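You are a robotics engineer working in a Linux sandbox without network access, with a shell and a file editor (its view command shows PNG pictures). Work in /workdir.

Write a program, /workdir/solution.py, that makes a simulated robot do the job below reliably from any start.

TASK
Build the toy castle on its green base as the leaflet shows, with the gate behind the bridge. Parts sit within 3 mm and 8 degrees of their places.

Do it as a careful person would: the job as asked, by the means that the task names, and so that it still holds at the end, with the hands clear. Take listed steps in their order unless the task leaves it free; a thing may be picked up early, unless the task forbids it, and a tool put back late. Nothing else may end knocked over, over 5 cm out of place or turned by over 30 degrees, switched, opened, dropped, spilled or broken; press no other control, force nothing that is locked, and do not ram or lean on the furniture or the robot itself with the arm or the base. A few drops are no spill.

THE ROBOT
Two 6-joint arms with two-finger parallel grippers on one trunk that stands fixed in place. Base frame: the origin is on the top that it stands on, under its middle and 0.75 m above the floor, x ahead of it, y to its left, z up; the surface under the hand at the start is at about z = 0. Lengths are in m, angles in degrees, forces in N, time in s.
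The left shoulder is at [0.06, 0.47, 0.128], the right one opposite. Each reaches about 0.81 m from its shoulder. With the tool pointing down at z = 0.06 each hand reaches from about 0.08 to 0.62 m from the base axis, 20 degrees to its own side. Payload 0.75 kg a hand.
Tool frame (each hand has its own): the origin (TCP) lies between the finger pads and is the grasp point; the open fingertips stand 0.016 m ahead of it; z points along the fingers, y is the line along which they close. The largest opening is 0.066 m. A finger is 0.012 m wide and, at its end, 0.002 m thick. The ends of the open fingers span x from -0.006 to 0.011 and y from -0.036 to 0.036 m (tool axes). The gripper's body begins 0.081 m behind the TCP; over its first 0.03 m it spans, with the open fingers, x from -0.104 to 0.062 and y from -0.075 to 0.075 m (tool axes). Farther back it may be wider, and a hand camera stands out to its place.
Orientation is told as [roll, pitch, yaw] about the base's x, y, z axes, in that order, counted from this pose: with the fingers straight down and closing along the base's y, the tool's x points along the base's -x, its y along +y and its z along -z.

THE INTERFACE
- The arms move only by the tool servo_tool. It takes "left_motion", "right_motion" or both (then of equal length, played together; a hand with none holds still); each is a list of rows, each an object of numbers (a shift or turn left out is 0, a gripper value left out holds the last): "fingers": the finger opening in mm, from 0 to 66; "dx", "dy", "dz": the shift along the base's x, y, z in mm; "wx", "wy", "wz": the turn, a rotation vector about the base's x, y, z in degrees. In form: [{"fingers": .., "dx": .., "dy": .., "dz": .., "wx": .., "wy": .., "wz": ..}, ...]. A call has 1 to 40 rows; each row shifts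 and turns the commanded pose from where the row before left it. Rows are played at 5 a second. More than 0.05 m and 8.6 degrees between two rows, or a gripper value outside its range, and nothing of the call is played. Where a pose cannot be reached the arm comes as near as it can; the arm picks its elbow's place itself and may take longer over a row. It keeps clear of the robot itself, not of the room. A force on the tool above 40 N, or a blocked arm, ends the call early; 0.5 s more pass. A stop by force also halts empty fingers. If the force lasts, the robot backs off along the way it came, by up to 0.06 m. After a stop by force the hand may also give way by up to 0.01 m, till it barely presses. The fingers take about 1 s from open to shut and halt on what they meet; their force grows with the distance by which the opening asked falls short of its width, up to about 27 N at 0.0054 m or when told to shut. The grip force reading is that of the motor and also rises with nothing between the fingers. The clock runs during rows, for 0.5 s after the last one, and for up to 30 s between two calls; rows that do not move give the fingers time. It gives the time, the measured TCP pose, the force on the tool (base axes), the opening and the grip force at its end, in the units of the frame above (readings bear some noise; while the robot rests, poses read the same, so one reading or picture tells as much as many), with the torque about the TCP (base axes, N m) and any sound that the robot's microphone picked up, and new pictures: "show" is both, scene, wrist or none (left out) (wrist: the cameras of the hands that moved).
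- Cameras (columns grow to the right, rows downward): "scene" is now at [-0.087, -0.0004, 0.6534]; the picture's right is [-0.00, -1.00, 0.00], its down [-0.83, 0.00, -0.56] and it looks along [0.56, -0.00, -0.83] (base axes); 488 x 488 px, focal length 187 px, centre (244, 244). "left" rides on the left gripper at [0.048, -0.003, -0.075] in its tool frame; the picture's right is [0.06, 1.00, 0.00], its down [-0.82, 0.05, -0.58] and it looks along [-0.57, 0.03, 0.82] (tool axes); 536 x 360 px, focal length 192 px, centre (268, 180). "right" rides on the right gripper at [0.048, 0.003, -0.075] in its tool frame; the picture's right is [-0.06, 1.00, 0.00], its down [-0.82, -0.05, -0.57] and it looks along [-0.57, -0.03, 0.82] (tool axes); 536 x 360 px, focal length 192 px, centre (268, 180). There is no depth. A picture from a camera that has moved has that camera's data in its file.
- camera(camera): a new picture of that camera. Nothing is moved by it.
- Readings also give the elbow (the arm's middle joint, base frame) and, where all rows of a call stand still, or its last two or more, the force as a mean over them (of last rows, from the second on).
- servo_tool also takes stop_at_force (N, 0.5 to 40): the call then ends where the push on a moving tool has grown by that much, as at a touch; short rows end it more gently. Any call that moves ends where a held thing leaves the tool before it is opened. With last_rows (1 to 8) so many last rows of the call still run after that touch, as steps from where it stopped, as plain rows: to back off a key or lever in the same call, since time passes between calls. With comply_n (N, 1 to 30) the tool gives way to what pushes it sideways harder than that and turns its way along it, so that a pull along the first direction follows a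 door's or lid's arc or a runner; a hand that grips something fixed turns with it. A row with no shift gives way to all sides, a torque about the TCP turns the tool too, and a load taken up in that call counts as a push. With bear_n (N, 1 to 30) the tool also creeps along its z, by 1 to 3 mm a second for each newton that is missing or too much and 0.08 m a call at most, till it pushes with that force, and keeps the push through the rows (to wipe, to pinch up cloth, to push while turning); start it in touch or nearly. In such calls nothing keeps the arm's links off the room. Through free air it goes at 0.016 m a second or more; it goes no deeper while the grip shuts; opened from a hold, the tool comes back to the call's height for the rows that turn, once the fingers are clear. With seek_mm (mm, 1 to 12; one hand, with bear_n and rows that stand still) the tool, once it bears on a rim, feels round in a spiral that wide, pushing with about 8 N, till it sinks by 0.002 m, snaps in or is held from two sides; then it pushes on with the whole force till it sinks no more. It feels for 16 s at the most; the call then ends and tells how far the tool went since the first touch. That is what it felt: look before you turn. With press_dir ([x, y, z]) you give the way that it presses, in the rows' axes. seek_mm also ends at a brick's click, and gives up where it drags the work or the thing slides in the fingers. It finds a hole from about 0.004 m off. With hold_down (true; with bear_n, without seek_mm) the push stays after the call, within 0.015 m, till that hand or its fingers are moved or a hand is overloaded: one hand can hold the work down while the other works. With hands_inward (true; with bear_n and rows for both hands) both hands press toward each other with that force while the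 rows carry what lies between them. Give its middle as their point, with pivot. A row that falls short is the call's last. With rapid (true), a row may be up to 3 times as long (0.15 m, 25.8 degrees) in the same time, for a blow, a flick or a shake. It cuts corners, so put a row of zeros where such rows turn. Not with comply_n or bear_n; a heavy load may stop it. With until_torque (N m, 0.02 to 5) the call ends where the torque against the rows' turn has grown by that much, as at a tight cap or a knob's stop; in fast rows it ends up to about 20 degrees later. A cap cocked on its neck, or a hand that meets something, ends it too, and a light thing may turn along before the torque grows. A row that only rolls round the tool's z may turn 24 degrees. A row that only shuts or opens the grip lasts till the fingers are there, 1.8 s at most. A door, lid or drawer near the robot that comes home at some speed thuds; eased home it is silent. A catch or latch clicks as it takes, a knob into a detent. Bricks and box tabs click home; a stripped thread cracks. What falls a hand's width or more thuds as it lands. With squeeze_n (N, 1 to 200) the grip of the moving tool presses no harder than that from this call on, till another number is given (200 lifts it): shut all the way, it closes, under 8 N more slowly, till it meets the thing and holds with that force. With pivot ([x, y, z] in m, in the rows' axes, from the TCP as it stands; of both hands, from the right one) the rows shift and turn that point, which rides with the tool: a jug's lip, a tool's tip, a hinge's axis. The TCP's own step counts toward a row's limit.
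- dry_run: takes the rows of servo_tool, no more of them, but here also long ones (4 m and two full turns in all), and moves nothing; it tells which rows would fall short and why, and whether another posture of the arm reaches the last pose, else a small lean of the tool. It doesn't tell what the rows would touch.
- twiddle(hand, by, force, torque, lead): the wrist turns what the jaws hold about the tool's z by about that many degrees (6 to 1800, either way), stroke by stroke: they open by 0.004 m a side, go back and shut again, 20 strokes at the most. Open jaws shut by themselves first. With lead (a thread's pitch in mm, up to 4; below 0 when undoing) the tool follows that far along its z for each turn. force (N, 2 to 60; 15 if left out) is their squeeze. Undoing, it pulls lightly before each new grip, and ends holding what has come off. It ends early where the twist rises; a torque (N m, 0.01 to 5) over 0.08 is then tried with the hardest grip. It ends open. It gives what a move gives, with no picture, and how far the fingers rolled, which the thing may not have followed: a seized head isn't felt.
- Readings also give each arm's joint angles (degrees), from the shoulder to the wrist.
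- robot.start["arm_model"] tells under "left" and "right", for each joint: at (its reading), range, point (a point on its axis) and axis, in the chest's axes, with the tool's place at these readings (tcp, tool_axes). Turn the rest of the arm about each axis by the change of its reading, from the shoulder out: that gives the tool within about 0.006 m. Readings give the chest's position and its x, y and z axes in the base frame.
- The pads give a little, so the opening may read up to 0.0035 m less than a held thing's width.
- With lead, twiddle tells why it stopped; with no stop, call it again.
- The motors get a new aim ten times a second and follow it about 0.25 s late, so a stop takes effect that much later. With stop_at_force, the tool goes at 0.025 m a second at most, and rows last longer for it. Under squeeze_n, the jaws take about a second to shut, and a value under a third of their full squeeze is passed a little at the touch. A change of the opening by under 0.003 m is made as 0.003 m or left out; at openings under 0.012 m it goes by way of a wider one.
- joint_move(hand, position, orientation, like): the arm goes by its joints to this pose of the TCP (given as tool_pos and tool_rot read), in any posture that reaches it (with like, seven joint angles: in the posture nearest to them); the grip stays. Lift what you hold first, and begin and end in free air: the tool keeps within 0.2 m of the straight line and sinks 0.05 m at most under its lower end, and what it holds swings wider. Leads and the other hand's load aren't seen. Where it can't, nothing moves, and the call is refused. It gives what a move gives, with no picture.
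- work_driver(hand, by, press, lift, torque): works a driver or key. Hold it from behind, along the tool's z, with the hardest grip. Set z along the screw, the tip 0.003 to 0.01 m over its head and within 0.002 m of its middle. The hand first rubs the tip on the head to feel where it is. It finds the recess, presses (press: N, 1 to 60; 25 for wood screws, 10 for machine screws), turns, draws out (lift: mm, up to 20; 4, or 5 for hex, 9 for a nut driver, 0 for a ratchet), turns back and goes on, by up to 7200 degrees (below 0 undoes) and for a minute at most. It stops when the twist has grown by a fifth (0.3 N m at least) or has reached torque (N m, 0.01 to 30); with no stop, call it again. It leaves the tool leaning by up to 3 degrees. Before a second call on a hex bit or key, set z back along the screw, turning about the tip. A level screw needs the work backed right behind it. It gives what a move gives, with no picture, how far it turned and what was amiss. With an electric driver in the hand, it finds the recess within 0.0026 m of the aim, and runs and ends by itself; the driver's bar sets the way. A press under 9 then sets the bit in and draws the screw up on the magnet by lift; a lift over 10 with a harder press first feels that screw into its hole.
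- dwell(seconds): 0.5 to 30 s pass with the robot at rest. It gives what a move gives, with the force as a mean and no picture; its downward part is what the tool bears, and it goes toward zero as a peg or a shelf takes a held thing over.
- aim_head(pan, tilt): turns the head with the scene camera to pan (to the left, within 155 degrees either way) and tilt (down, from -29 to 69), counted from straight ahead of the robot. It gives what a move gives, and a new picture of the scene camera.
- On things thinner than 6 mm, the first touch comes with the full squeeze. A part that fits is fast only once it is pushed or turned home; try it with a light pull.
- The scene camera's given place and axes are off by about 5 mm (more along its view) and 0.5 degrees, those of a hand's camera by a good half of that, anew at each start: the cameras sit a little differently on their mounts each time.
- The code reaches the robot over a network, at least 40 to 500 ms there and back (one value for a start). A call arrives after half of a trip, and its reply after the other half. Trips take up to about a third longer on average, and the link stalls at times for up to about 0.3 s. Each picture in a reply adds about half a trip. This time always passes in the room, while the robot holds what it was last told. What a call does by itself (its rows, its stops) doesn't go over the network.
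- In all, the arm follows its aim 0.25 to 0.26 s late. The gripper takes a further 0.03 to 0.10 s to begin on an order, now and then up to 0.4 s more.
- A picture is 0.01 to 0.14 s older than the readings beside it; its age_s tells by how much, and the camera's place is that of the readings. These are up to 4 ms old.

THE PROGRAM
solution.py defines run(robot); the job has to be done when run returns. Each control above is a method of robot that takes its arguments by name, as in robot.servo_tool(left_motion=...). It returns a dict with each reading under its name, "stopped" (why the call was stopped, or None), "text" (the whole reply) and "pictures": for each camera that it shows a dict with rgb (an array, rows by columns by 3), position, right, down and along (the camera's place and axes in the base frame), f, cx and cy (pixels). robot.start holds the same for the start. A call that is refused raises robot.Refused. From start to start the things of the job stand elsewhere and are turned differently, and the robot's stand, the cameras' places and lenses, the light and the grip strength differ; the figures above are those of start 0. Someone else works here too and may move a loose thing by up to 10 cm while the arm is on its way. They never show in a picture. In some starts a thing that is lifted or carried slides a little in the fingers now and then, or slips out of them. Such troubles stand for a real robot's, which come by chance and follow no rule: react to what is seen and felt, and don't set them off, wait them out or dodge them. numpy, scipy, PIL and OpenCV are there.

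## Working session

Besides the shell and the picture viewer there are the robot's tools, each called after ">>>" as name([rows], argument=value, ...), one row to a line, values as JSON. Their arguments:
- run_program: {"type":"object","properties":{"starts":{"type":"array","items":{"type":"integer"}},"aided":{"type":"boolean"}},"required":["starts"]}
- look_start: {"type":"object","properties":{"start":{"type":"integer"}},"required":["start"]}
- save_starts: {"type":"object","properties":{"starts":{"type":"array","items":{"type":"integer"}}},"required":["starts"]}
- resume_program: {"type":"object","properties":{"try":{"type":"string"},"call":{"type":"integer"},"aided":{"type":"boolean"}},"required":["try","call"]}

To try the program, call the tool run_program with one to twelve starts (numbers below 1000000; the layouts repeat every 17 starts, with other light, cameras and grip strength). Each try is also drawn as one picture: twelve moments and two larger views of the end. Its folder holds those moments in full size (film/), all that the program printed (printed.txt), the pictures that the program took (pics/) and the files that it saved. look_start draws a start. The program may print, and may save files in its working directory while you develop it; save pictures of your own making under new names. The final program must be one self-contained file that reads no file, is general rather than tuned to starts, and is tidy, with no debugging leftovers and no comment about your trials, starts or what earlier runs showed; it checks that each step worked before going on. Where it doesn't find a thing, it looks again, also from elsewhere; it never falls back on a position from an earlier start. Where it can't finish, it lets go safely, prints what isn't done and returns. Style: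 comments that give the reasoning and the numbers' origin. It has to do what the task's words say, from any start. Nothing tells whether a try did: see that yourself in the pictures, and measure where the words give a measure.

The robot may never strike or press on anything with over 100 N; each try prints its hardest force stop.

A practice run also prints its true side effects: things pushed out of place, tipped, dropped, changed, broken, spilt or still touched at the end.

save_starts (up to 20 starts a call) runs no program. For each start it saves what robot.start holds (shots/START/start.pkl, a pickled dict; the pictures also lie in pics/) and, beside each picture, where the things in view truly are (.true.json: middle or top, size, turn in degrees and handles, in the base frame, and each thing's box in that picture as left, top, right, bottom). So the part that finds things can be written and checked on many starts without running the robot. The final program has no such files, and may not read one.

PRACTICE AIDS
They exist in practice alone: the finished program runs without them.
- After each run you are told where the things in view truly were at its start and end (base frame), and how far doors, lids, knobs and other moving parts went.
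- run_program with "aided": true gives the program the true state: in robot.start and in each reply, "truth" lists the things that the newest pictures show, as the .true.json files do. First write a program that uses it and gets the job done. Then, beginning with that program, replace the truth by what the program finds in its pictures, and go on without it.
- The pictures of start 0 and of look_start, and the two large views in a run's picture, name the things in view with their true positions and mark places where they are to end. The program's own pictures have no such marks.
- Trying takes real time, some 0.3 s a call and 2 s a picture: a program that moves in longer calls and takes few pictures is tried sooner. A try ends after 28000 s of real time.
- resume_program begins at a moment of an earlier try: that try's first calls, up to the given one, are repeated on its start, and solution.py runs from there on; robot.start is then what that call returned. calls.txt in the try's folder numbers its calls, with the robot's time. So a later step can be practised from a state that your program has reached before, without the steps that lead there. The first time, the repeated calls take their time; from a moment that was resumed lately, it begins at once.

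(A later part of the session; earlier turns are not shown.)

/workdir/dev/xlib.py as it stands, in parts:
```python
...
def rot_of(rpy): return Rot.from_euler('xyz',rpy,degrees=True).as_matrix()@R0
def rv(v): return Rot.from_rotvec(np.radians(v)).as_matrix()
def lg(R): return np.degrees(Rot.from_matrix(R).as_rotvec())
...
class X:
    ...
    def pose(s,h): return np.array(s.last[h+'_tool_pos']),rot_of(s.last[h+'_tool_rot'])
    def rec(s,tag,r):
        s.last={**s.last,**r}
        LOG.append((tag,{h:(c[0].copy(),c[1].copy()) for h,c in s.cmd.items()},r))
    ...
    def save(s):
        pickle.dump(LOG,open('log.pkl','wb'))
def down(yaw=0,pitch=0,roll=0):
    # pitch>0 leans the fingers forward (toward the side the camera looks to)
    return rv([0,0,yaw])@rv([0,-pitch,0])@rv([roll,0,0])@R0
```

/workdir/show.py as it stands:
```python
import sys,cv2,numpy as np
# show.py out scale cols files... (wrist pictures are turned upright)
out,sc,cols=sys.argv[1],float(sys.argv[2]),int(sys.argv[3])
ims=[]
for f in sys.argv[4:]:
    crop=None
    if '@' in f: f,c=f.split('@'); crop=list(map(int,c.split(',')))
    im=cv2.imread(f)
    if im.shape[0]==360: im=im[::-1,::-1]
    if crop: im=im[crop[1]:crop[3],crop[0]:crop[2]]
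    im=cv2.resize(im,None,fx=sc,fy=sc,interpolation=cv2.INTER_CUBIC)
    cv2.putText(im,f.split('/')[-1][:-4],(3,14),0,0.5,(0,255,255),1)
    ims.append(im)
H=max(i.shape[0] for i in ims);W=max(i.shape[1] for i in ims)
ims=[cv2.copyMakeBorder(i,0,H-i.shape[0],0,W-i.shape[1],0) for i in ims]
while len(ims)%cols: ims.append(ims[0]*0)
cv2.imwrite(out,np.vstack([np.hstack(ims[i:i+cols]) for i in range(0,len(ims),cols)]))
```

View /workdir/tmp/a.png

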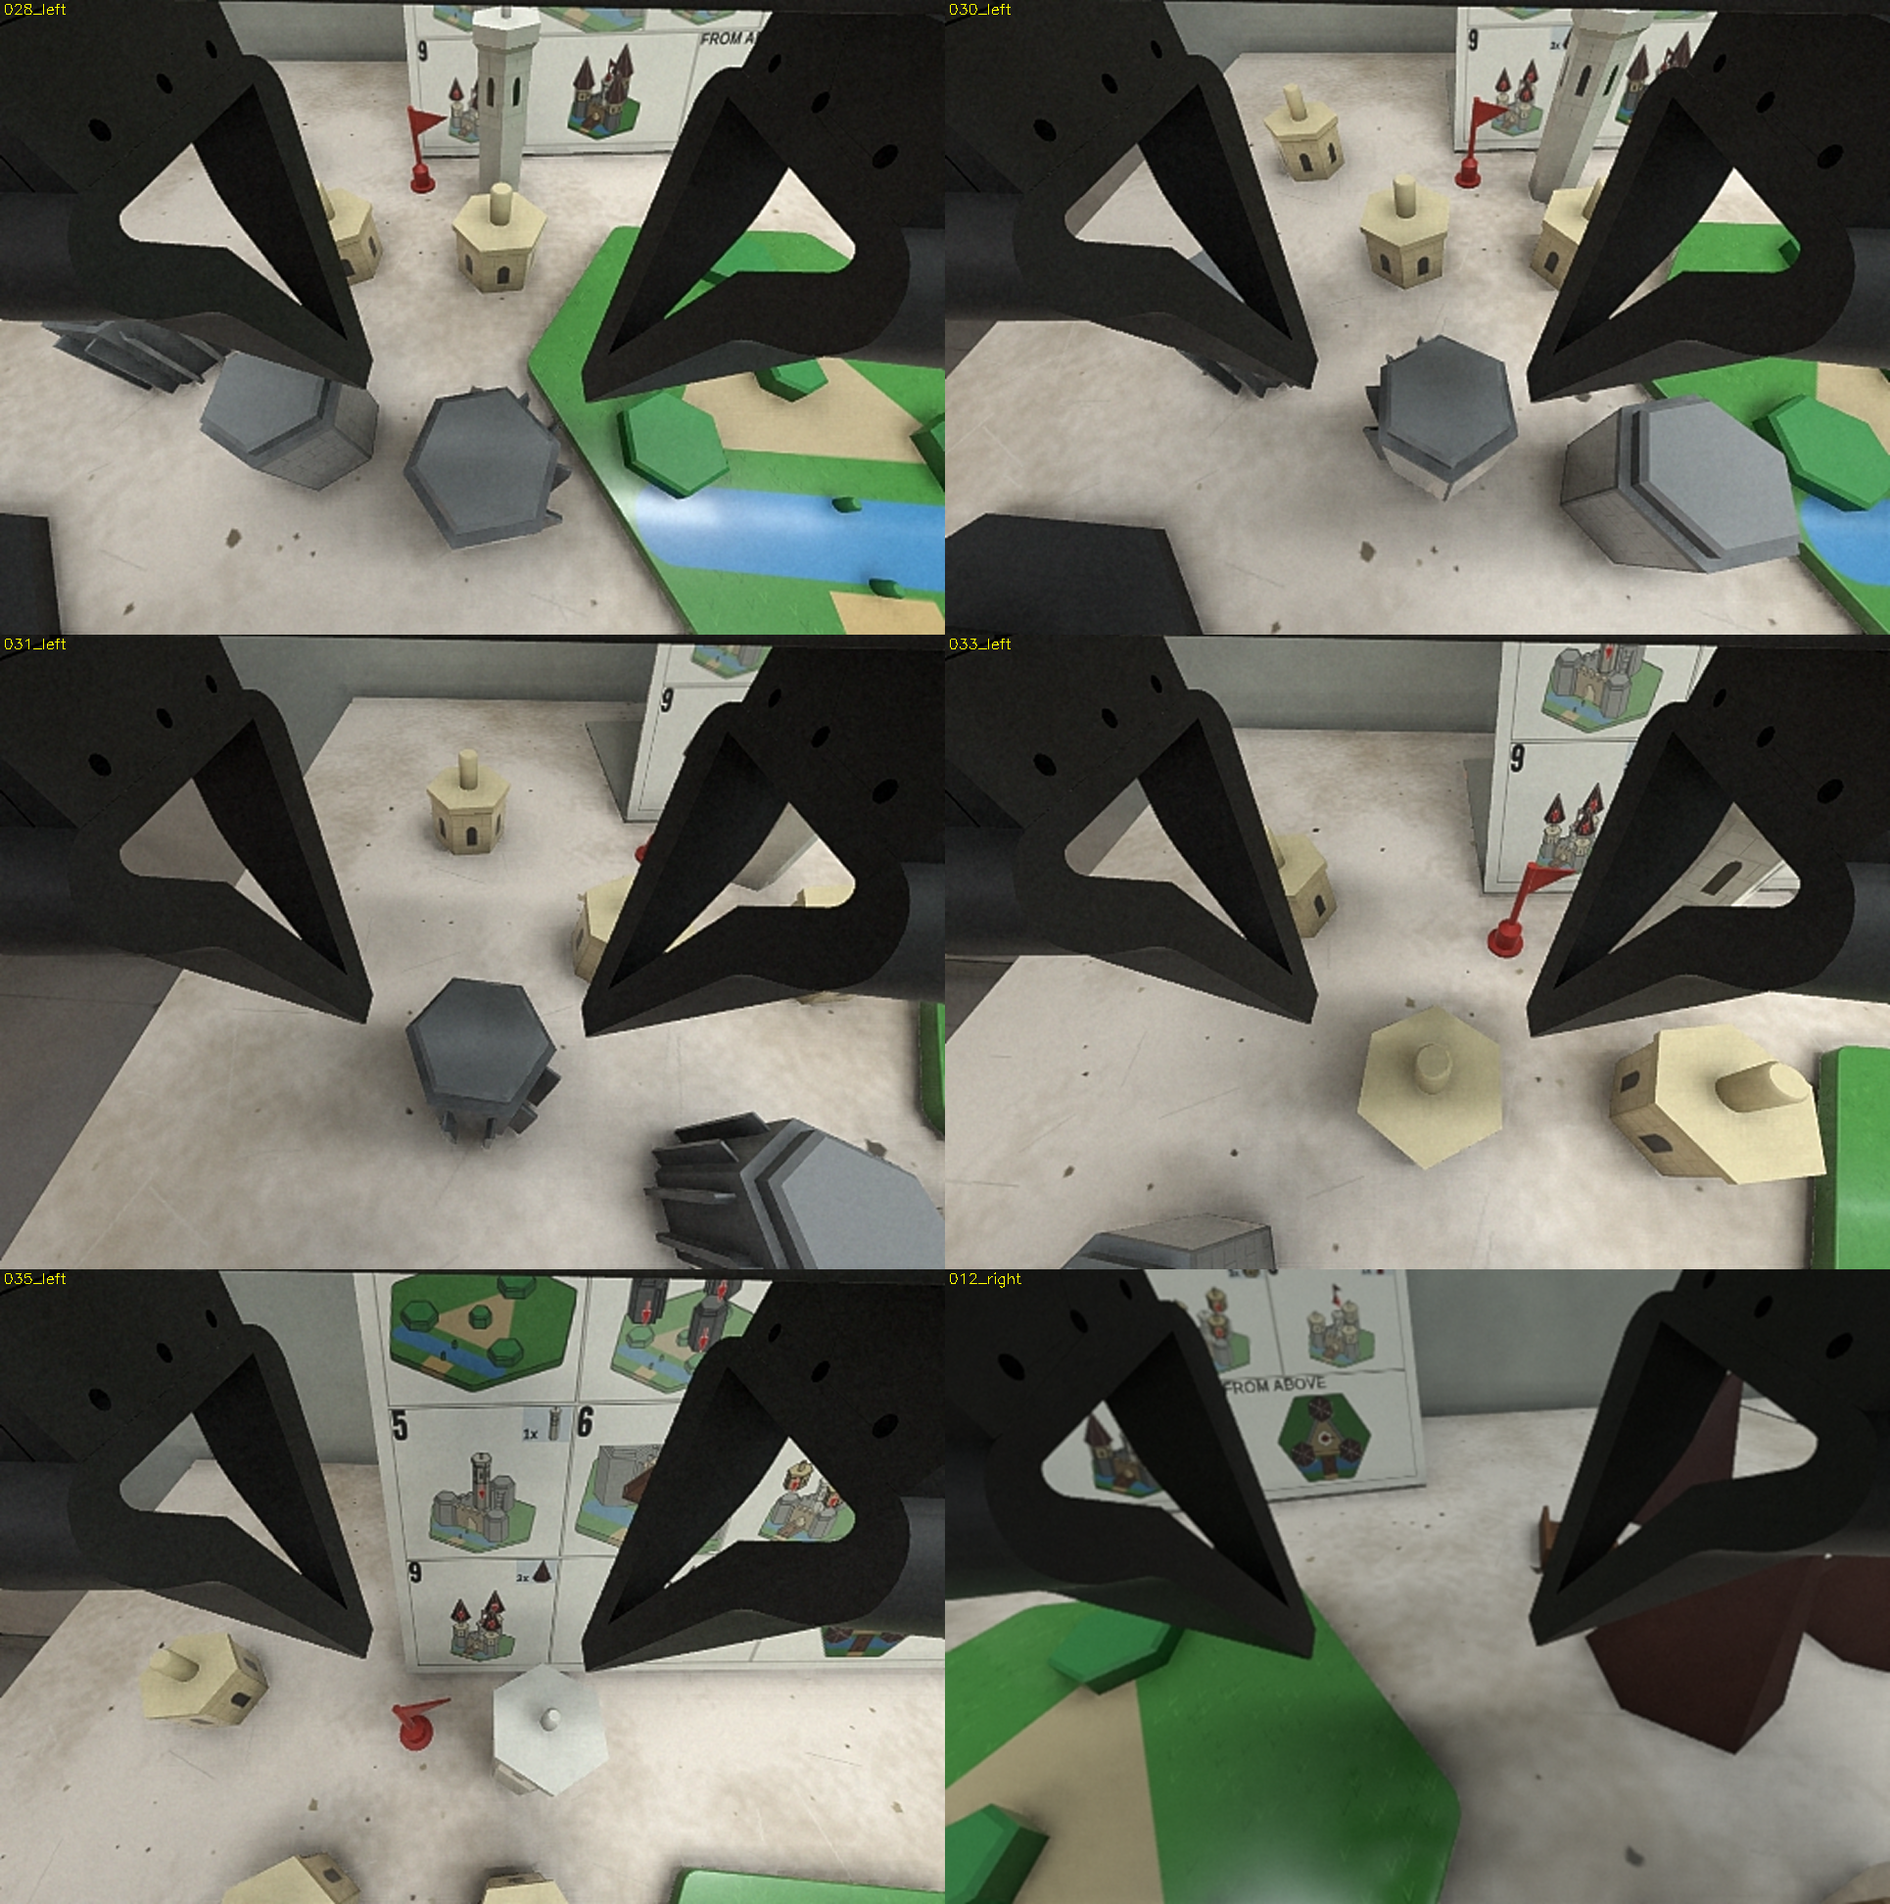

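```bash
cd /workdir; cat >> dev/xlib.py <<'E'
L1,L2,L3,A0=0.30594,0.3,0.2,11.31
SH={'left':np.array([0.06,0.47,0.128]),'right':np.array([0.06,-0.47,0.128])}
SG={'left':-1,'right':1}
def Ry(a): return rv([0,a,0])
def Rz(a): return rv([0,0,a])
def fk(h,q):
    s=SG[h]; A=Rz(s*q[0]); e=SH[h]+A@Ry(q[1]+A0)@[0,0,L1]; B=A@Ry(q[1]+q[2]); w=e+B@[0,0,L2]
    R=B@Rz(s*q[3])@Ry(q[4])@Rz(s*q[5]); return w+R[:,2]*L3,R
def ik(h,p,R):
    s=SG[h]; w=p-R[:,2]*L3-SH[h]; d=np.linalg.norm(w)
    if d>L1+L2-1e-4: return None
    a=np.degrees(np.arctan2(w[1],w[0])); el=np.degrees(np.arccos((d*d-L1*L1-L2*L2)/(2*L1*L2)))
    up=np.degrees(np.arctan2(np.hypot(w[0],w[1]),w[2])-np.arccos((d*d+L1*L1-L2*L2)/(2*L1*d)))
    q1=up-A0; q2=el+A0; M=(Rz(a)@Ry(q1+q2)).T@R
    q4=np.degrees(np.arccos(np.clip(M[2,2],-1,1))); q3=np.degrees(np.arctan2(M[1,2],M[0,2])); q5=np.degrees(np.arctan2(M[2,1],-M[2,0]))
    return np.array([s*a,q1,q2,s*q3,q4,s*q5])
def okq(q): return q is not None and -100<q[1]<68 and 25<q[2]<172 and abs(q[3])<170 and 8<q[4]<123 and abs(q[5])<170
CAM={'left':np.array([0.048,-0.003,-0.075]),'right':np.array([0.048,0.003,-0.075])}
def view(h,tgt,dist,yaw,pitch,off=17):
    R=down(yaw,pitch); d=R@[-np.sin(np.radians(off)),0,np.cos(np.radians(off))]
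    return np.array(tgt)-d*dist-R@CAM[h],R
E
cat > dev/e2.py <<'E'
def run(robot):
    x=X(robot); x.rec('start',robot.start)
    T={}
    for t in robot.start['truth']:
        T.setdefault(t['name'],[]).append(t)
    def go(h,p,R=None,**k):
        p=np.array(p,float); p0,Ra=x.cmd[h]; R=Ra if R is None else R
        for f in np.linspace(0.1,1,10):
            q=ik(h,p0+(p-p0)*f,rv(f*lg(R@Ra.T))@Ra)
            if not okq(q): print('UNREACH',h,k.get('tag'),f,p,q); return None
        r=x.go(h,p,R,**k)
        if r['stopped']: x.cmd[h]=x.pose(h)
        return r
    def fine(h,p,R,n=2):
        for i in range(n):
            q,Q=x.pose(h); go(h,x.cmd[h][0]+p-q,tag='fine')
    def shot(h,tag): x.rec(tag,robot.camera(camera=h))
    home={'left':np.array([0.25,0.33,0.26]),'right':np.array([0.25,-0.33,0.26])}
    try:
        for h in home: go(h,home[h],down(0,0),tag='home')
        b=np.array([0.333,0,0.016])
        for h,s in (('right',1),('left',-1)):
            for tg,d,yaw,pitch in ((b,0.25,60*s,15),(b,0.17,20*s,20),(b+[-0.04,-0.07*s,0],0.14,30*s,30),(b+[-0.09,0,0],0.15,10*s,30),(b+[0.04,0,0],0.16,10*s,25)):
                p,R=view(h,tg,d,yaw,pitch)
                go(h,[p[0],p[1],0.2],R,tag='over'); go(h,p,R,tag='base',show='wrist'); go(h,[p[0],p[1],0.2],R,tag='over')
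            go(h,home[h],down(0,0),tag='home')
        jobs=[('left','tower',[0.194,0.204,0.05],-16,66),('left','turret',[0.346,0.325,0.03],-2,66),('left','keep',[0.433,0.207,0.115],3,66),('left','flag',[0.45,0.271,0.02],-70,45),
              ('right','gate',[0.218,-0.185,0.048],104,45),('right','batt',[0.157,-0.271,0.048],108,45),('right','bridge',[0.409,-0.213,0.02],-20,66),('right','roof',[0.323,-0.332,0.04],30,66)]
        for h,name,p,yaw,op in jobs:
            o='left' if h=='right' else 'right'; s=SG[h]
            p=np.array(p); R=down(yaw,0); hi=np.array([p[0],p[1],0.2 if name!='keep' else 0.22])
            go(h,hi,R,fingers=op,tag=name+'_hi')
            go(h,p+[0,0,0.07],R,tag=name+'_pre'); fine(h,p+[0,0,0.07],R); shot(h,name+'_pre')
            go(h,x.cmd[h][0]-[0,0,0.065],R,tag=name+'_at',step=0.015); fine(h,p,R); shot(h,name+'_at')
            keep=x.cmd[h][0].copy()
            r=robot.servo_tool(**{h+'_motion':[{'fingers':0}]*6},squeeze_n=12); x.rec('close',r); print('closed',r[h+'_grip_width'],r[h+'_gripper_force'])
            go(h,hi+[0,0,0.03],R,tag=name+'_held',show='wrist',step=0.02)
            depth={'tower':0.02,'turret':0.01,'keep':0.07,'flag':0.0,'gate':0.02,'batt':0.02,'bridge':0.01,'roof':0.02}[name]
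            ext={'tower':0.04,'turret':0.03,'keep':0.05,'flag':0.03,'gate':0.045,'batt':0.045,'bridge':0.02,'roof':0.04}[name]
            C=np.array([0.2,-0.04*s,0.21])
            go(h,[0.22,-0.25*s,0.3],down(60*s,0),tag='mid')
            vp,vR=view(o,C,0.125+ext,-75*s,62)
            go(o,vp+[0,0.06*s,0.03],vR,tag='viewer')
            first=True
            for yw,pt,roll in ((70,0,0),(70,0,-60),(70,0,-120),(70,0,60),(80,40,0),(90,75,0),(90,75,-50),(90,60,-100)):
                Rh=down(yw*s,pt)@Rz(-roll*s)
                go(h,C-Rh[:,2]*depth,Rh,tag='present')
                if first: go(o,vp,vR,tag='viewer'); first=False
                shot(o,name+'_shown')
            go(o,vp+[0,0.06*s,0.03],vR,tag='viewer'); go(o,home[o],down(0,0),tag='home')
            go(h,[0.22,-0.25*s,0.3],down(60*s,0),tag='mid')
            go(h,hi+[0,0,0.03],R,tag='back'); go(h,keep+[0,0,0.002],R,tag='down',step=0.015)
            go(h,x.cmd[h][0],R,fingers=op,hold=5,tag='open'); go(h,hi,R,tag='up')
            go(h,home[h],down(0,0),fingers=66,tag='home')
    finally:
        x.save()
E
cat dev/xlib.py dev/e2.py > solution.py; python3 - <<'E'
import sys; sys.path.insert(0,'/workdir')
from solution import *
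import pickle
L=pickle.load(open('/workdir/runs/003_start1/log.pkl','rb'))
for tag,c,r in L[:26:3]:
    for h in('left','right'):
        q=np.delete(r[h+'_joint angles'],2); p,R=fk(h,q)
        print(h,np.round((p-r[h+'_tool_pos'])*1000,1),np.round(lg(R@rot_of(r[h+'_tool_rot']).T),2),np.round(ik(h,np.array(r[h+'_tool_pos']),rot_of(r[h+'_tool_rot']))-q,1))
print(type(L[0][2]['truth']), str(L[0][2]['truth'])[:300])
# offline reach test
class Fake:
    start=L[0][2]
    def servo_tool(s,**k): return dict(L[0][2])
    def camera(s,**k): return dict(L[0][2])
X.pose=lambda s,h: s.cmd[h] if hasattr(s,'cmd') else (np.array(s.last[h+'_tool_pos']),rot_of(s.last[h+'_tool_rot']))
X.save=lambda s:None
import io,contextlib
b=io.StringIO()
with contextlib.redirect_stdout(b): run(Fake())
print([l for l in b.getvalue().split('\n') if 'UNRE' in l])
E
```

```text
left [0.5 0.  0. ] [-0.   -0.   -0.07] [ 0.  -0.1  0.1 -0.  -0.   0.1]
right [-0.  -0.2 -0.3] [-0.04  0.11 -0.03] [-0.  -0.1 -0.   0.1 -0.  -0. ]
left [ 0.5  0.  -0.1] [-0.   -0.   -0.07] [ 0.  -0.1  0.1 -0.   0.   0.1]
right [ 0.4  0.7 -0. ] [-0.01 -0.03  0.04] [-0.  -0.1  0.2 -0.  -0.   0.1]
left [ 0.5  0.  -0.1] [-0.   -0.   -0.07] [ 0.  -0.1  0.1 -0.   0.   0.1]
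right [ 0.6 -0.1 -1.1] [-0.03  0.05  0.02] [ 0.1 -0.2  0.2 -0.1  0.   0.1]
left [ 0.2  0.  -0.5] [-0.    0.2  -0.07] [ 0.  -0.2  0.1 -0.  -0.1  0.1]
right [-0.2  0.8 -0.1] [0.   0.06 0.03] [-0.  -0.1  0.2 -0.1 -0.1  0. ]
left [ 0.6  0.  -0.5] [-0.    0.1  -0.07] [ 0.  -0.2  0.1 -0.  -0.   0.1]
right [ 0.3  0.8 -0.7] [-0.02  0.01  0.03] [-0.  -0.2  0.1 -0.   0.   0. ]
left [ 0.6 -0.1 -0.5] [-0.    0.1  -0.07] [-0.  -0.2  0.1 -0.  -0.   0.1]
right [ 0.4  0.5 -0.3] [0.05 0.12 0.08] [-0.  -0.2  0.2 -0.1 -0.1  0.1]
left [ 0.3 -0.1  0.1] [-0.   -0.   -0.07] [-0.  -0.1  0.1 -0.  -0.   0.1]
right [ 0.1  0.2 -0.2] [ 0.08  0.04 -0.  ] [ 0.  -0.  -0.  -0.1  0.1  0. ]
left [ 0.2 -0.1 -0.2] [ 0.01  0.04 -0.06] [ 0.  -0.1  0.  -0.   0.   0.1]
right [ 0.3  0.1 -0.3] [0.03 0.05 0.11] [ 0.  -0.1  0.  -0.   0.   0.2]
left [ 0.2 -0.4 -0.3] [-0.03  0.04  0.02] [-0.  -0.1  0.  -0.   0.  -0. ]
right [ 0.4  0.1 -0.2] [-0.03  0.06  0.12] [ 0.  -0.1  0.   0.   0.   0.1]
<class 'list'> [{'name': 'castle base', 'centre': [0.333, 0.0, 0.013], 'size': [0.286, 0.251, 0.026], 'yaw': -90.0, 'tilt': 0, 'foot_top_z': [0.0, 0.026]}, {'name': 'grey tower', 'centre': [0.194, 0.204, 0.035], 'size': [0.059, 0.063, 0.07], 'yaw': -106.0, 'tilt': 0, 'foot_top_z': [0.0, 0.07]}, {'name': 'cream tur
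[]
```

```bash
cd /workdir; python3 - <<'E'
s=open('dev/e2.py').read()
s=s.replace("[0.194,0.204,0.05],-16","[0.194,0.204,0.05],-76").replace("[0.45,0.271,0.02],-70","[0.447,0.28,0.025],-70").replace("[0.323,-0.332,0.04],30","[0.323,-0.332,0.04],0").replace("[0.409,-0.213,0.02]","[0.409,-0.213,0.022]")
s=s.replace("            go(h,hi+[0,0,0.03],R,tag='back')","            if name=='keep': hi[:2]=keep[:2]=(0.34,0.54)\n            go(h,hi+[0,0,0.03],R,tag='back')")
open('dev/e2.py','w').write(s)
E
cat dev/xlib.py dev/e2.py > solution.py
```

```text
(no output)
```

>>> run_program(starts=[1], aided=true)

```text
start 1: the program ran to its end; ended at 847 s after 338 calls; force stops 1, the hardest at 40 N; side effects: none; picture: runs/004_start1/film.png
truly, at the start (base frame, m): castle base middle [0.333, 0.0, 0.013], turned -90.0 degrees; grey tower middle [0.194, 0.204, 0.035], turned -106.0 degrees; cream turret middle [0.348, 0.205, 0.035], turned -110.0 degrees; brown roof middle [0.31, -0.217, 0.05], turned -66.0 degrees; grey tower middle [0.215, 0.3, 0.035], turned 36.0 degrees; cream turret middle [0.346, 0.325, 0.035], turned -92.0 degrees; brown roof middle [0.323, -0.332, 0.05], turned -60.0 degrees; grey tower middle [0.26, 0.408, 0.035], turned 176.0 degrees; cream turret middle [0.467, 0.43, 0.035], turned -111.0 degrees; brown roof middle [0.448, -0.309, 0.05], turned -72.0 degrees; beige gate middle [0.218, -0.185, 0.029], turned -76.0 degrees; grey battlement middle [0.157, -0.271, 0.029], turned -72.0 degrees; grey battlement middle [0.205, -0.428, 0.029], turned -74.0 degrees; white keep middle [0.433, 0.207, 0.07], turned -87.0 degrees; red flag middle [0.45, 0.271, 0.035], turned -70.0 degrees; brown bridge middle [0.409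, -0.213, 0.009], turned -110.0 degrees
truly, at the end (base frame, m): castle base middle [0.333, 0.0, 0.013], turned -90.0 degrees; grey tower middle [0.164, 0.188, 0.03], turned -138.0 degrees; cream turret middle [0.348, 0.205, 0.035], turned -110.0 degrees; brown roof middle [0.31, -0.217, 0.05], turned -66.0 degrees; grey tower middle [0.215, 0.3, 0.035], turned 36.0 degrees; cream turret middle [0.345, 0.329, 0.035], turned -91.0 degrees; brown roof middle [0.324, -0.333, 0.05], turned -61.0 degrees; grey tower middle [0.26, 0.408, 0.035], turned 176.0 degrees; cream turret middle [0.467, 0.43, 0.035], turned -111.0 degrees; brown roof middle [0.448, -0.309, 0.05], turned -72.0 degrees; beige gate middle [0.214, -0.185, 0.029], turned -79.0 degrees; grey battlement middle [0.153, -0.274, 0.029], turned -75.0 degrees; grey battlement middle [0.205, -0.428, 0.029], turned -74.0 degrees; white keep middle [0.336, 0.532, 0.07], turned -86.0 degrees; red flag middle [0.448, 0.271, 0.035], turned -69.0 degrees; brown bridge middle [0.408, -0.214, 0.009], turned -112.0 degrees
.5 -3.1  2.6] [-0.1 -0.8  0.2] F [1.0, 0.2, 2.1] w 0.0656 None
fine right t 768.8 cmd [ 326.5 -328.9   37.4] err [-4.  -3.1  1.8] [-0.2 -0.7  0.2] F [-0.7, -0.4, 1.5] w 0.0656 None
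closed 0.0552 9.3
roof_held right t 775.8 cmd [ 323. -332.  230.] err [-4.7 -1.6 -7.4] [-0.6  0.5 -0.1] F [0.8, -0.2, -4.5] w 0.0552 None
mid right t 779.4 cmd [ 220. -250.  300.] err [-2.9 -2.4 -1.7] [ 0.   0.2 -0.2] F [-1.8, -3.3, -4.6] w 0.0552 None
viewer left t 783.9 cmd [183.9  91.5 278.7] err [-4.9 -1.4  2.3] [-0.2 -0.1 -0.3] F [0.2, 0.2, 1.8] w 0.0658 None
present right t 786.9 cmd [200. -40. 230.] err [-3.3 -3.4 -5.6] [-0.2  0.2  0.2] F [-3.4, -6.5, -3.0] w 0.0552 None
viewer left t 788.8 cmd [183.9  31.5 248.7] err [-3.5  2.3 -4.7] [0.5 0.3 0. ] F [-0.5, 4.1, -1.1] w 0.0658 None
present right t 792.9 cmd [200. -40. 230.] err [-3.4 -2.8 -4.7] [-0.6 -0.7  0.1] F [0.2, -1.6, 0.1] w 0.0552 None
present right t 797.1 cmd [200. -40. 230.] err [-3.7 -2.9 -4.1] [-1.5 -0.4  0.5] F [-1.2, -4.4, -2.4] w 0.0552 None
present right t 805.1 cmd [200. -40. 230.] err [-4.  -1.8 -8.7] [-0.7  1.2 -0.2] F [0.7, 0.4, -1.4] w 0.0552 None
present right t 809.5 cmd [197.8 -52.7 225.3] err [-1.8 -2.6 -8.2] [-0.7  0.5  0.2] F [2.4, 5.2, 1.2] w 0.0552 None
present right t 812.9 cmd [200.  -59.3 215.2] err [-4.8 -2.2  0.3] [ 0.5 -0.1  0.3] F [-0.1, -0.3, 2.5] w 0.0552 None
present right t 816.7 cmd [200.  -59.3 215.2] err [-2.5 -3.2 -3.7] [-0.2 -0.3 -0.6] F [0.0, 0.6, 0.0] w 0.0552 None
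present right t 820.6 cmd [200.  -57.3 220. ] err [-3.8 -5.7 -8.9] [-1.3 -0.  -0.8] F [-1.4, -2.7, -2.5] w 0.0552 None
viewer left t 823.3 cmd [183.9  91.5 278.7] err [-3.9 -4.1 -2.7] [ 0.2  0.3 -0.3] F [0.9, -4.0, 2.2] w 0.0658 None
home left t 827.9 cmd [250. 330. 260.] err [-4.9 -0.9  0.6] [ 0.2 -0.2 -0.4] F [-2.8, 1.9, -3.1] w 0.0658 None
mid right t 832.2 cmd [ 220. -250.  300.] err [-3.7 -1.7 -6.3] [-0.4  0.8 -0.6] F [0.8, -0.3, -3.7] w 0.055 None
back right t 835.6 cmd [ 323. -332.  230.] err [-3.9 -3.   2.9] [ 0.1 -0.8  0.1] F [1.1, -0.3, 2.2] w 0.055 None
down right t 839.6 cmd [ 326.5 -328.9   39.4] err [-4.3 -3.1  1.9] [ 0.  -0.8  0. ] F [2.0, 0.5, 2.0] w 0.055 None
open right t 841.9 cmd [ 326.5 -328.9   39.4] err [-4.8 -3.6  1. ] [-0.1 -0.6 -0. ] F [-1.4, -0.3, 0.8] w 0.066 None
up right t 844.6 cmd [ 323. -332.  200.] err [-5.6 -3.7 -8.2] [-0.8  0.7  0.1] F [-0.1, 0.2, -3.1] w 0.066 None
home right t 846.8 cmd [ 250. -330.  260.] err [-3.4 -3.8 -5.7] [-0.7  0.4  0.1] F [0.9, -0.7, -3.2] w 0.066 None
```

```bash
cd /workdir; grep -n -E "stopped|closed|UNRE|_held|tower" runs/004_start1/printed.txt | cut -c1-260; cat > ld.py <<'E'
import pickle,numpy as np,cv2
def load(run):
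    return pickle.load(open(f'/workdir/runs/{run}/log.pkl','rb'))
def pics(L,tag=None):
    out=[]
    for i,(t,c,r) in enumerate(L):
        for cam,p in (r.get('pictures') or {}).items():
            if tag is None or t==tag or (tag.endswith('*') and t.startswith(tag[:-1])): out.append((i,t,cam,p,r))
    return out
def sheet(ims,out,cols,sc=1,labels=None):
    ims=[cv2.resize(np.ascontiguousarray(i),None,fx=sc,fy=sc,interpolation=cv2.INTER_CUBIC) for i in ims]
    if labels:
        for i,l in zip(ims,labels): cv2.putText(i,str(l),(3,14),0,0.5,(255,255,0),1)
    H=max(i.shape[0] for i in ims);W=max(i.shape[1] for i in ims)
    ims=[cv2.copyMakeBorder(i,0,H-i.shape[0],0,W-i.shape[1],0) for i in ims]
    while len(ims)%cols: ims.append(ims[0]*0)
    cv2.imwrite(out,np.vstack([np.hstack(ims[i:i+cols]) for i in range(0,len(ims),cols)])[:,:,::-1])
E
python3 - <<'E'
import sys; sys.path.insert(0,'/workdir')
from ld import *
L=load('004_start1')
P=pics(L,'tower*')
sheet([p[3]['rgb'][::-1,::-1] for p in P],'/workdir/tmp/a.png',3,1.1,[(p[0],p[1]) for p in P])
E
```

```text
35:tower_hi left t 88.3 cmd [194. 204. 200.] err [-0.7  6.   0.3] [0.2 0.1 0.4] F [-1.6, 4.5, -1.9] w 0.066 None
36:tower_pre left t 90.3 cmd [194. 204. 120.] err [1.  2.7 4.6] [-0.6 -0.2  0.4] F [0.1, -0.2, 2.7] w 0.066 None
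39:tower_at left t 96.7 cmd [193.4 201.5  51.2] err [-0.7  0.8  4. ] [-0.5 -0.2  0.1] F [0.6, -1.0, 2.3] w 0.066 None
42:closed 0.0516 9.5
43:tower_held left t 106.8 cmd [194. 204. 230.] err [ -1.1   2.6 -89. ] [0.6 0.6 0. ] F [0.0, 1.0, -0.9] w 0.0336 stopped in row 6 (left hand): the held thing left the tool; the commanded pose is now the measured one
59:down left t 169.1 cmd [195.7 203.7  47.3] err [10.3 -5.4 24.6] [-3.  -2.2  0.5] F [1.4, 0.1, 2.4] w 0.0 stopped in row 15 (left hand): the force on the tool passed its limit at 40 N (the readings are from after the stop); the commanded pose is now the measu
70:closed 0.0514 10.1
71:turret_held left t 198.9 cmd [346. 325. 230.] err [ 0.2 -2.7 -6.9] [0.8 0.8 0.3] F [0.2, 0.6, -3.0] w 0.0514 None
98:closed 0.0352 10.4
99:keep_held left t 292.5 cmd [433. 207. 250.] err [-0.6 -2.1 -2.7] [0.5 0.  0.2] F [-6.5, 5.2, -4.3] w 0.0352 None
126:closed 0.014 9.6
127:flag_held left t 387.9 cmd [447. 280. 230.] err [ -2.3  -3.3 -11.6] [0.2 1.9 0.1] F [0.2, 0.1, -2.7] w 0.0138 None
154:closed 0.0116 10.7
155:gate_held right t 486.1 cmd [ 218. -185.  230.] err [-1.9  0.1 -9.4] [-0.7  1.4  0.1] F [1.2, -1.0, -2.7] w 0.0116 None
182:closed 0.0114 10.1
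183:batt_held right t 585.1 cmd [ 157. -271.  230.] err [-3.2 -1.8 -4.9] [-0.1  1.3  0.1] F [0.2, 0.6, -3.7] w 0.0114 None
210:closed 0.0436 9.7
211:bridge_held right t 681.3 cmd [ 409. -213.  230.] err [ -2.9  -1.2 -13.8] [-1.5  0.9 -0.2] F [-0.3, -0.6, -3.4] w 0.0436 None
238:closed 0.0552 9.3
239:roof_held right t 775.8 cmd [ 323. -332.  230.] err [-4.7 -1.6 -7.4] [-0.6  0.5 -0.1] F [0.8, -0.2, -4.5] w 0.0552 None
```

View /workdir/tmp/a.png

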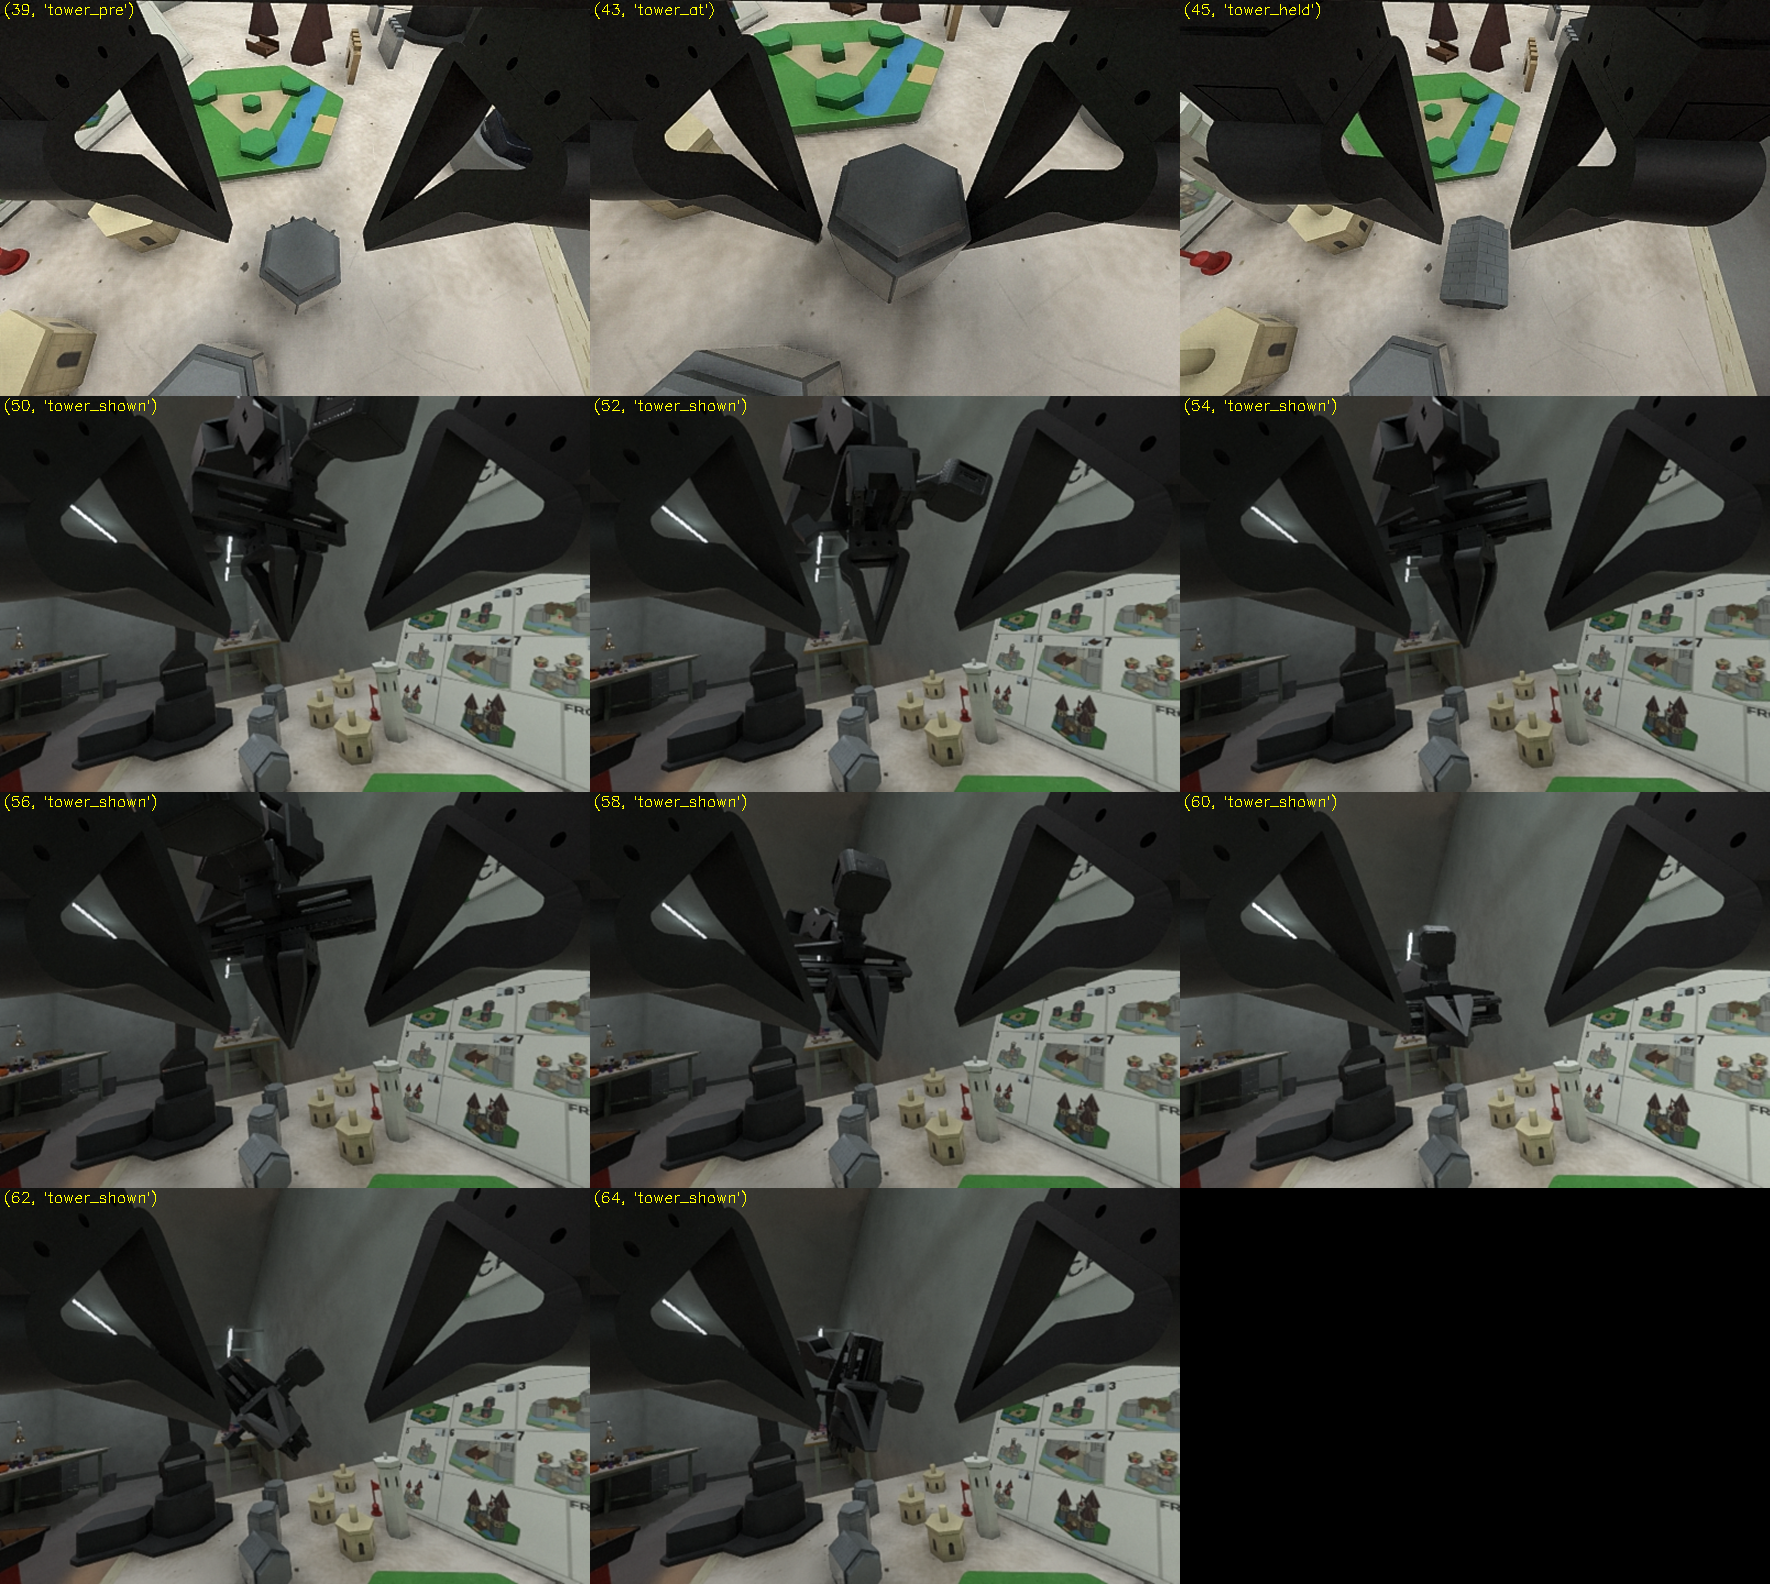

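```bash
cd /workdir; python3 - <<'E'
import sys; sys.path.insert(0,'/workdir')
from ld import *
L=load('004_start1')
def g(im,ga=0.6): return (255*(im/255.)**ga).astype('u1')
ims=[];lab=[]
for n in ['turret','keep','flag','gate','bridge','roof']:
    P=pics(L,n+'_shown')
    for k in (0,1,4,5,7):
        ims.append(g(P[k][3]['rgb'][::-1,::-1][160:330,185:355])); lab.append((P[k][0],n))
sheet(ims,'/workdir/tmp/a.png',5,1.9,lab)
E
```

```text
(no output)
```

View /workdir/tmp/a.png

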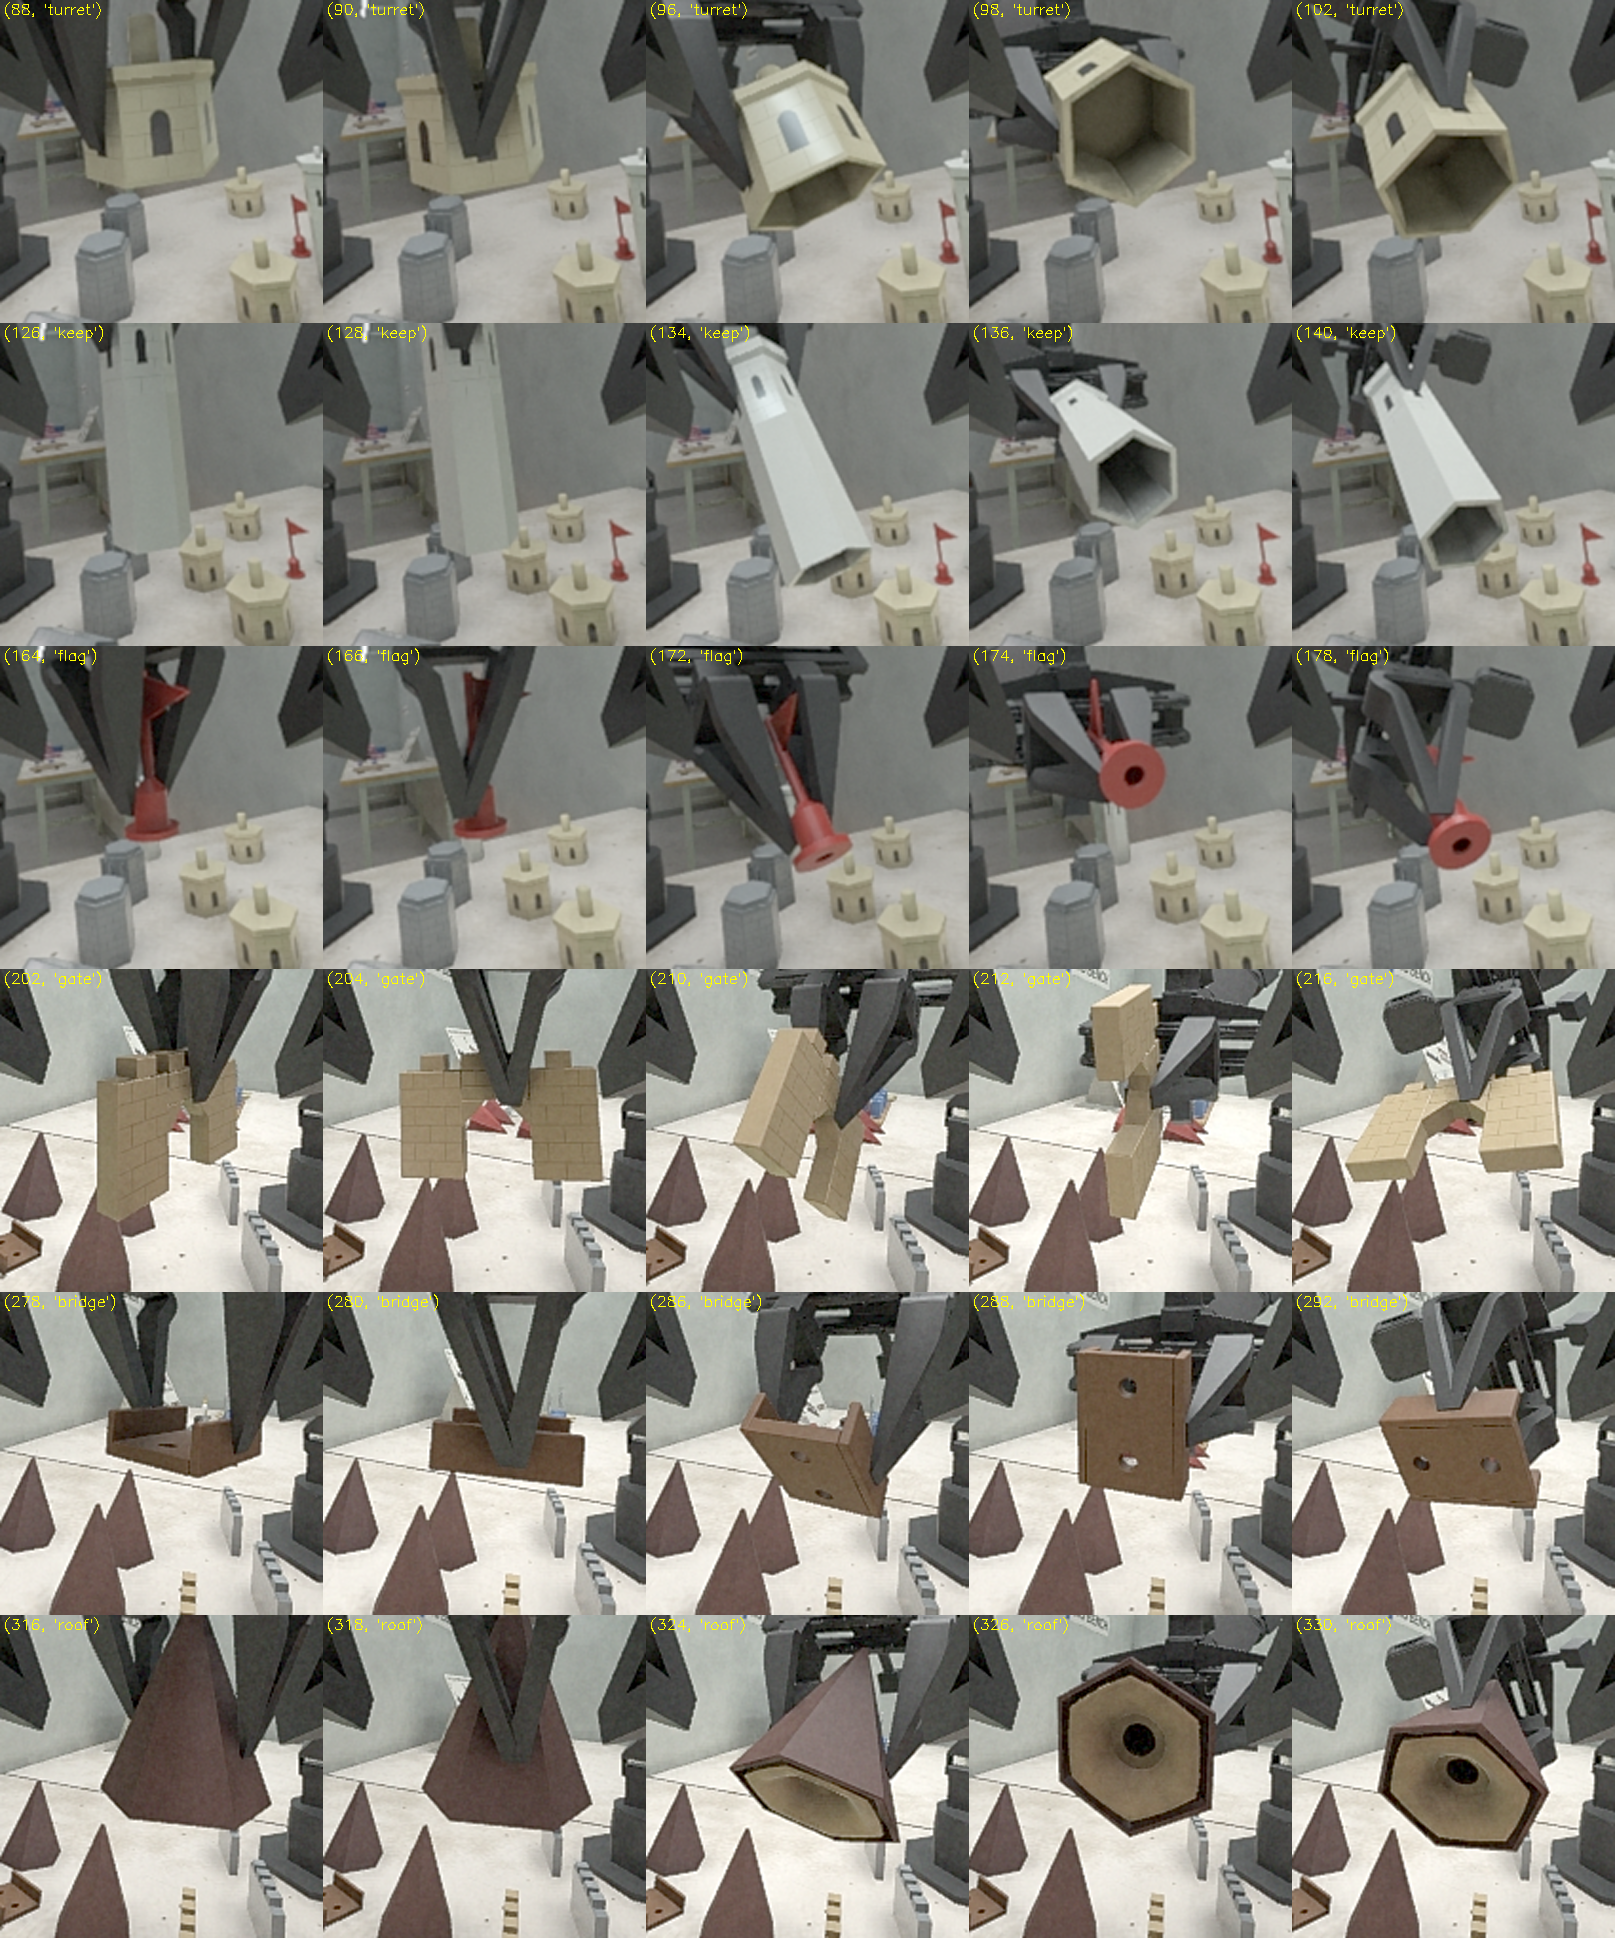

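```bash
cd /workdir
python3 - <<'E'
import sys; sys.path.insert(0,'/workdir')
from ld import *
L=load('004_start1')
P=pics(L,'base')
print([(p[0],p[2]) for p in P])
sheet([P[k][3]['rgb'][::-1,::-1] for k in (5,7,8,9)],'/workdir/tmp/a.png',2,1.7,[P[k][0] for k in (5,7,8,9)])
E
```

```text
[(4, 'right'), (7, 'right'), (10, 'right'), (13, 'right'), (16, 'right'), (20, 'left'), (23, 'left'), (26, 'left'), (29, 'left'), (32, 'left')]
```

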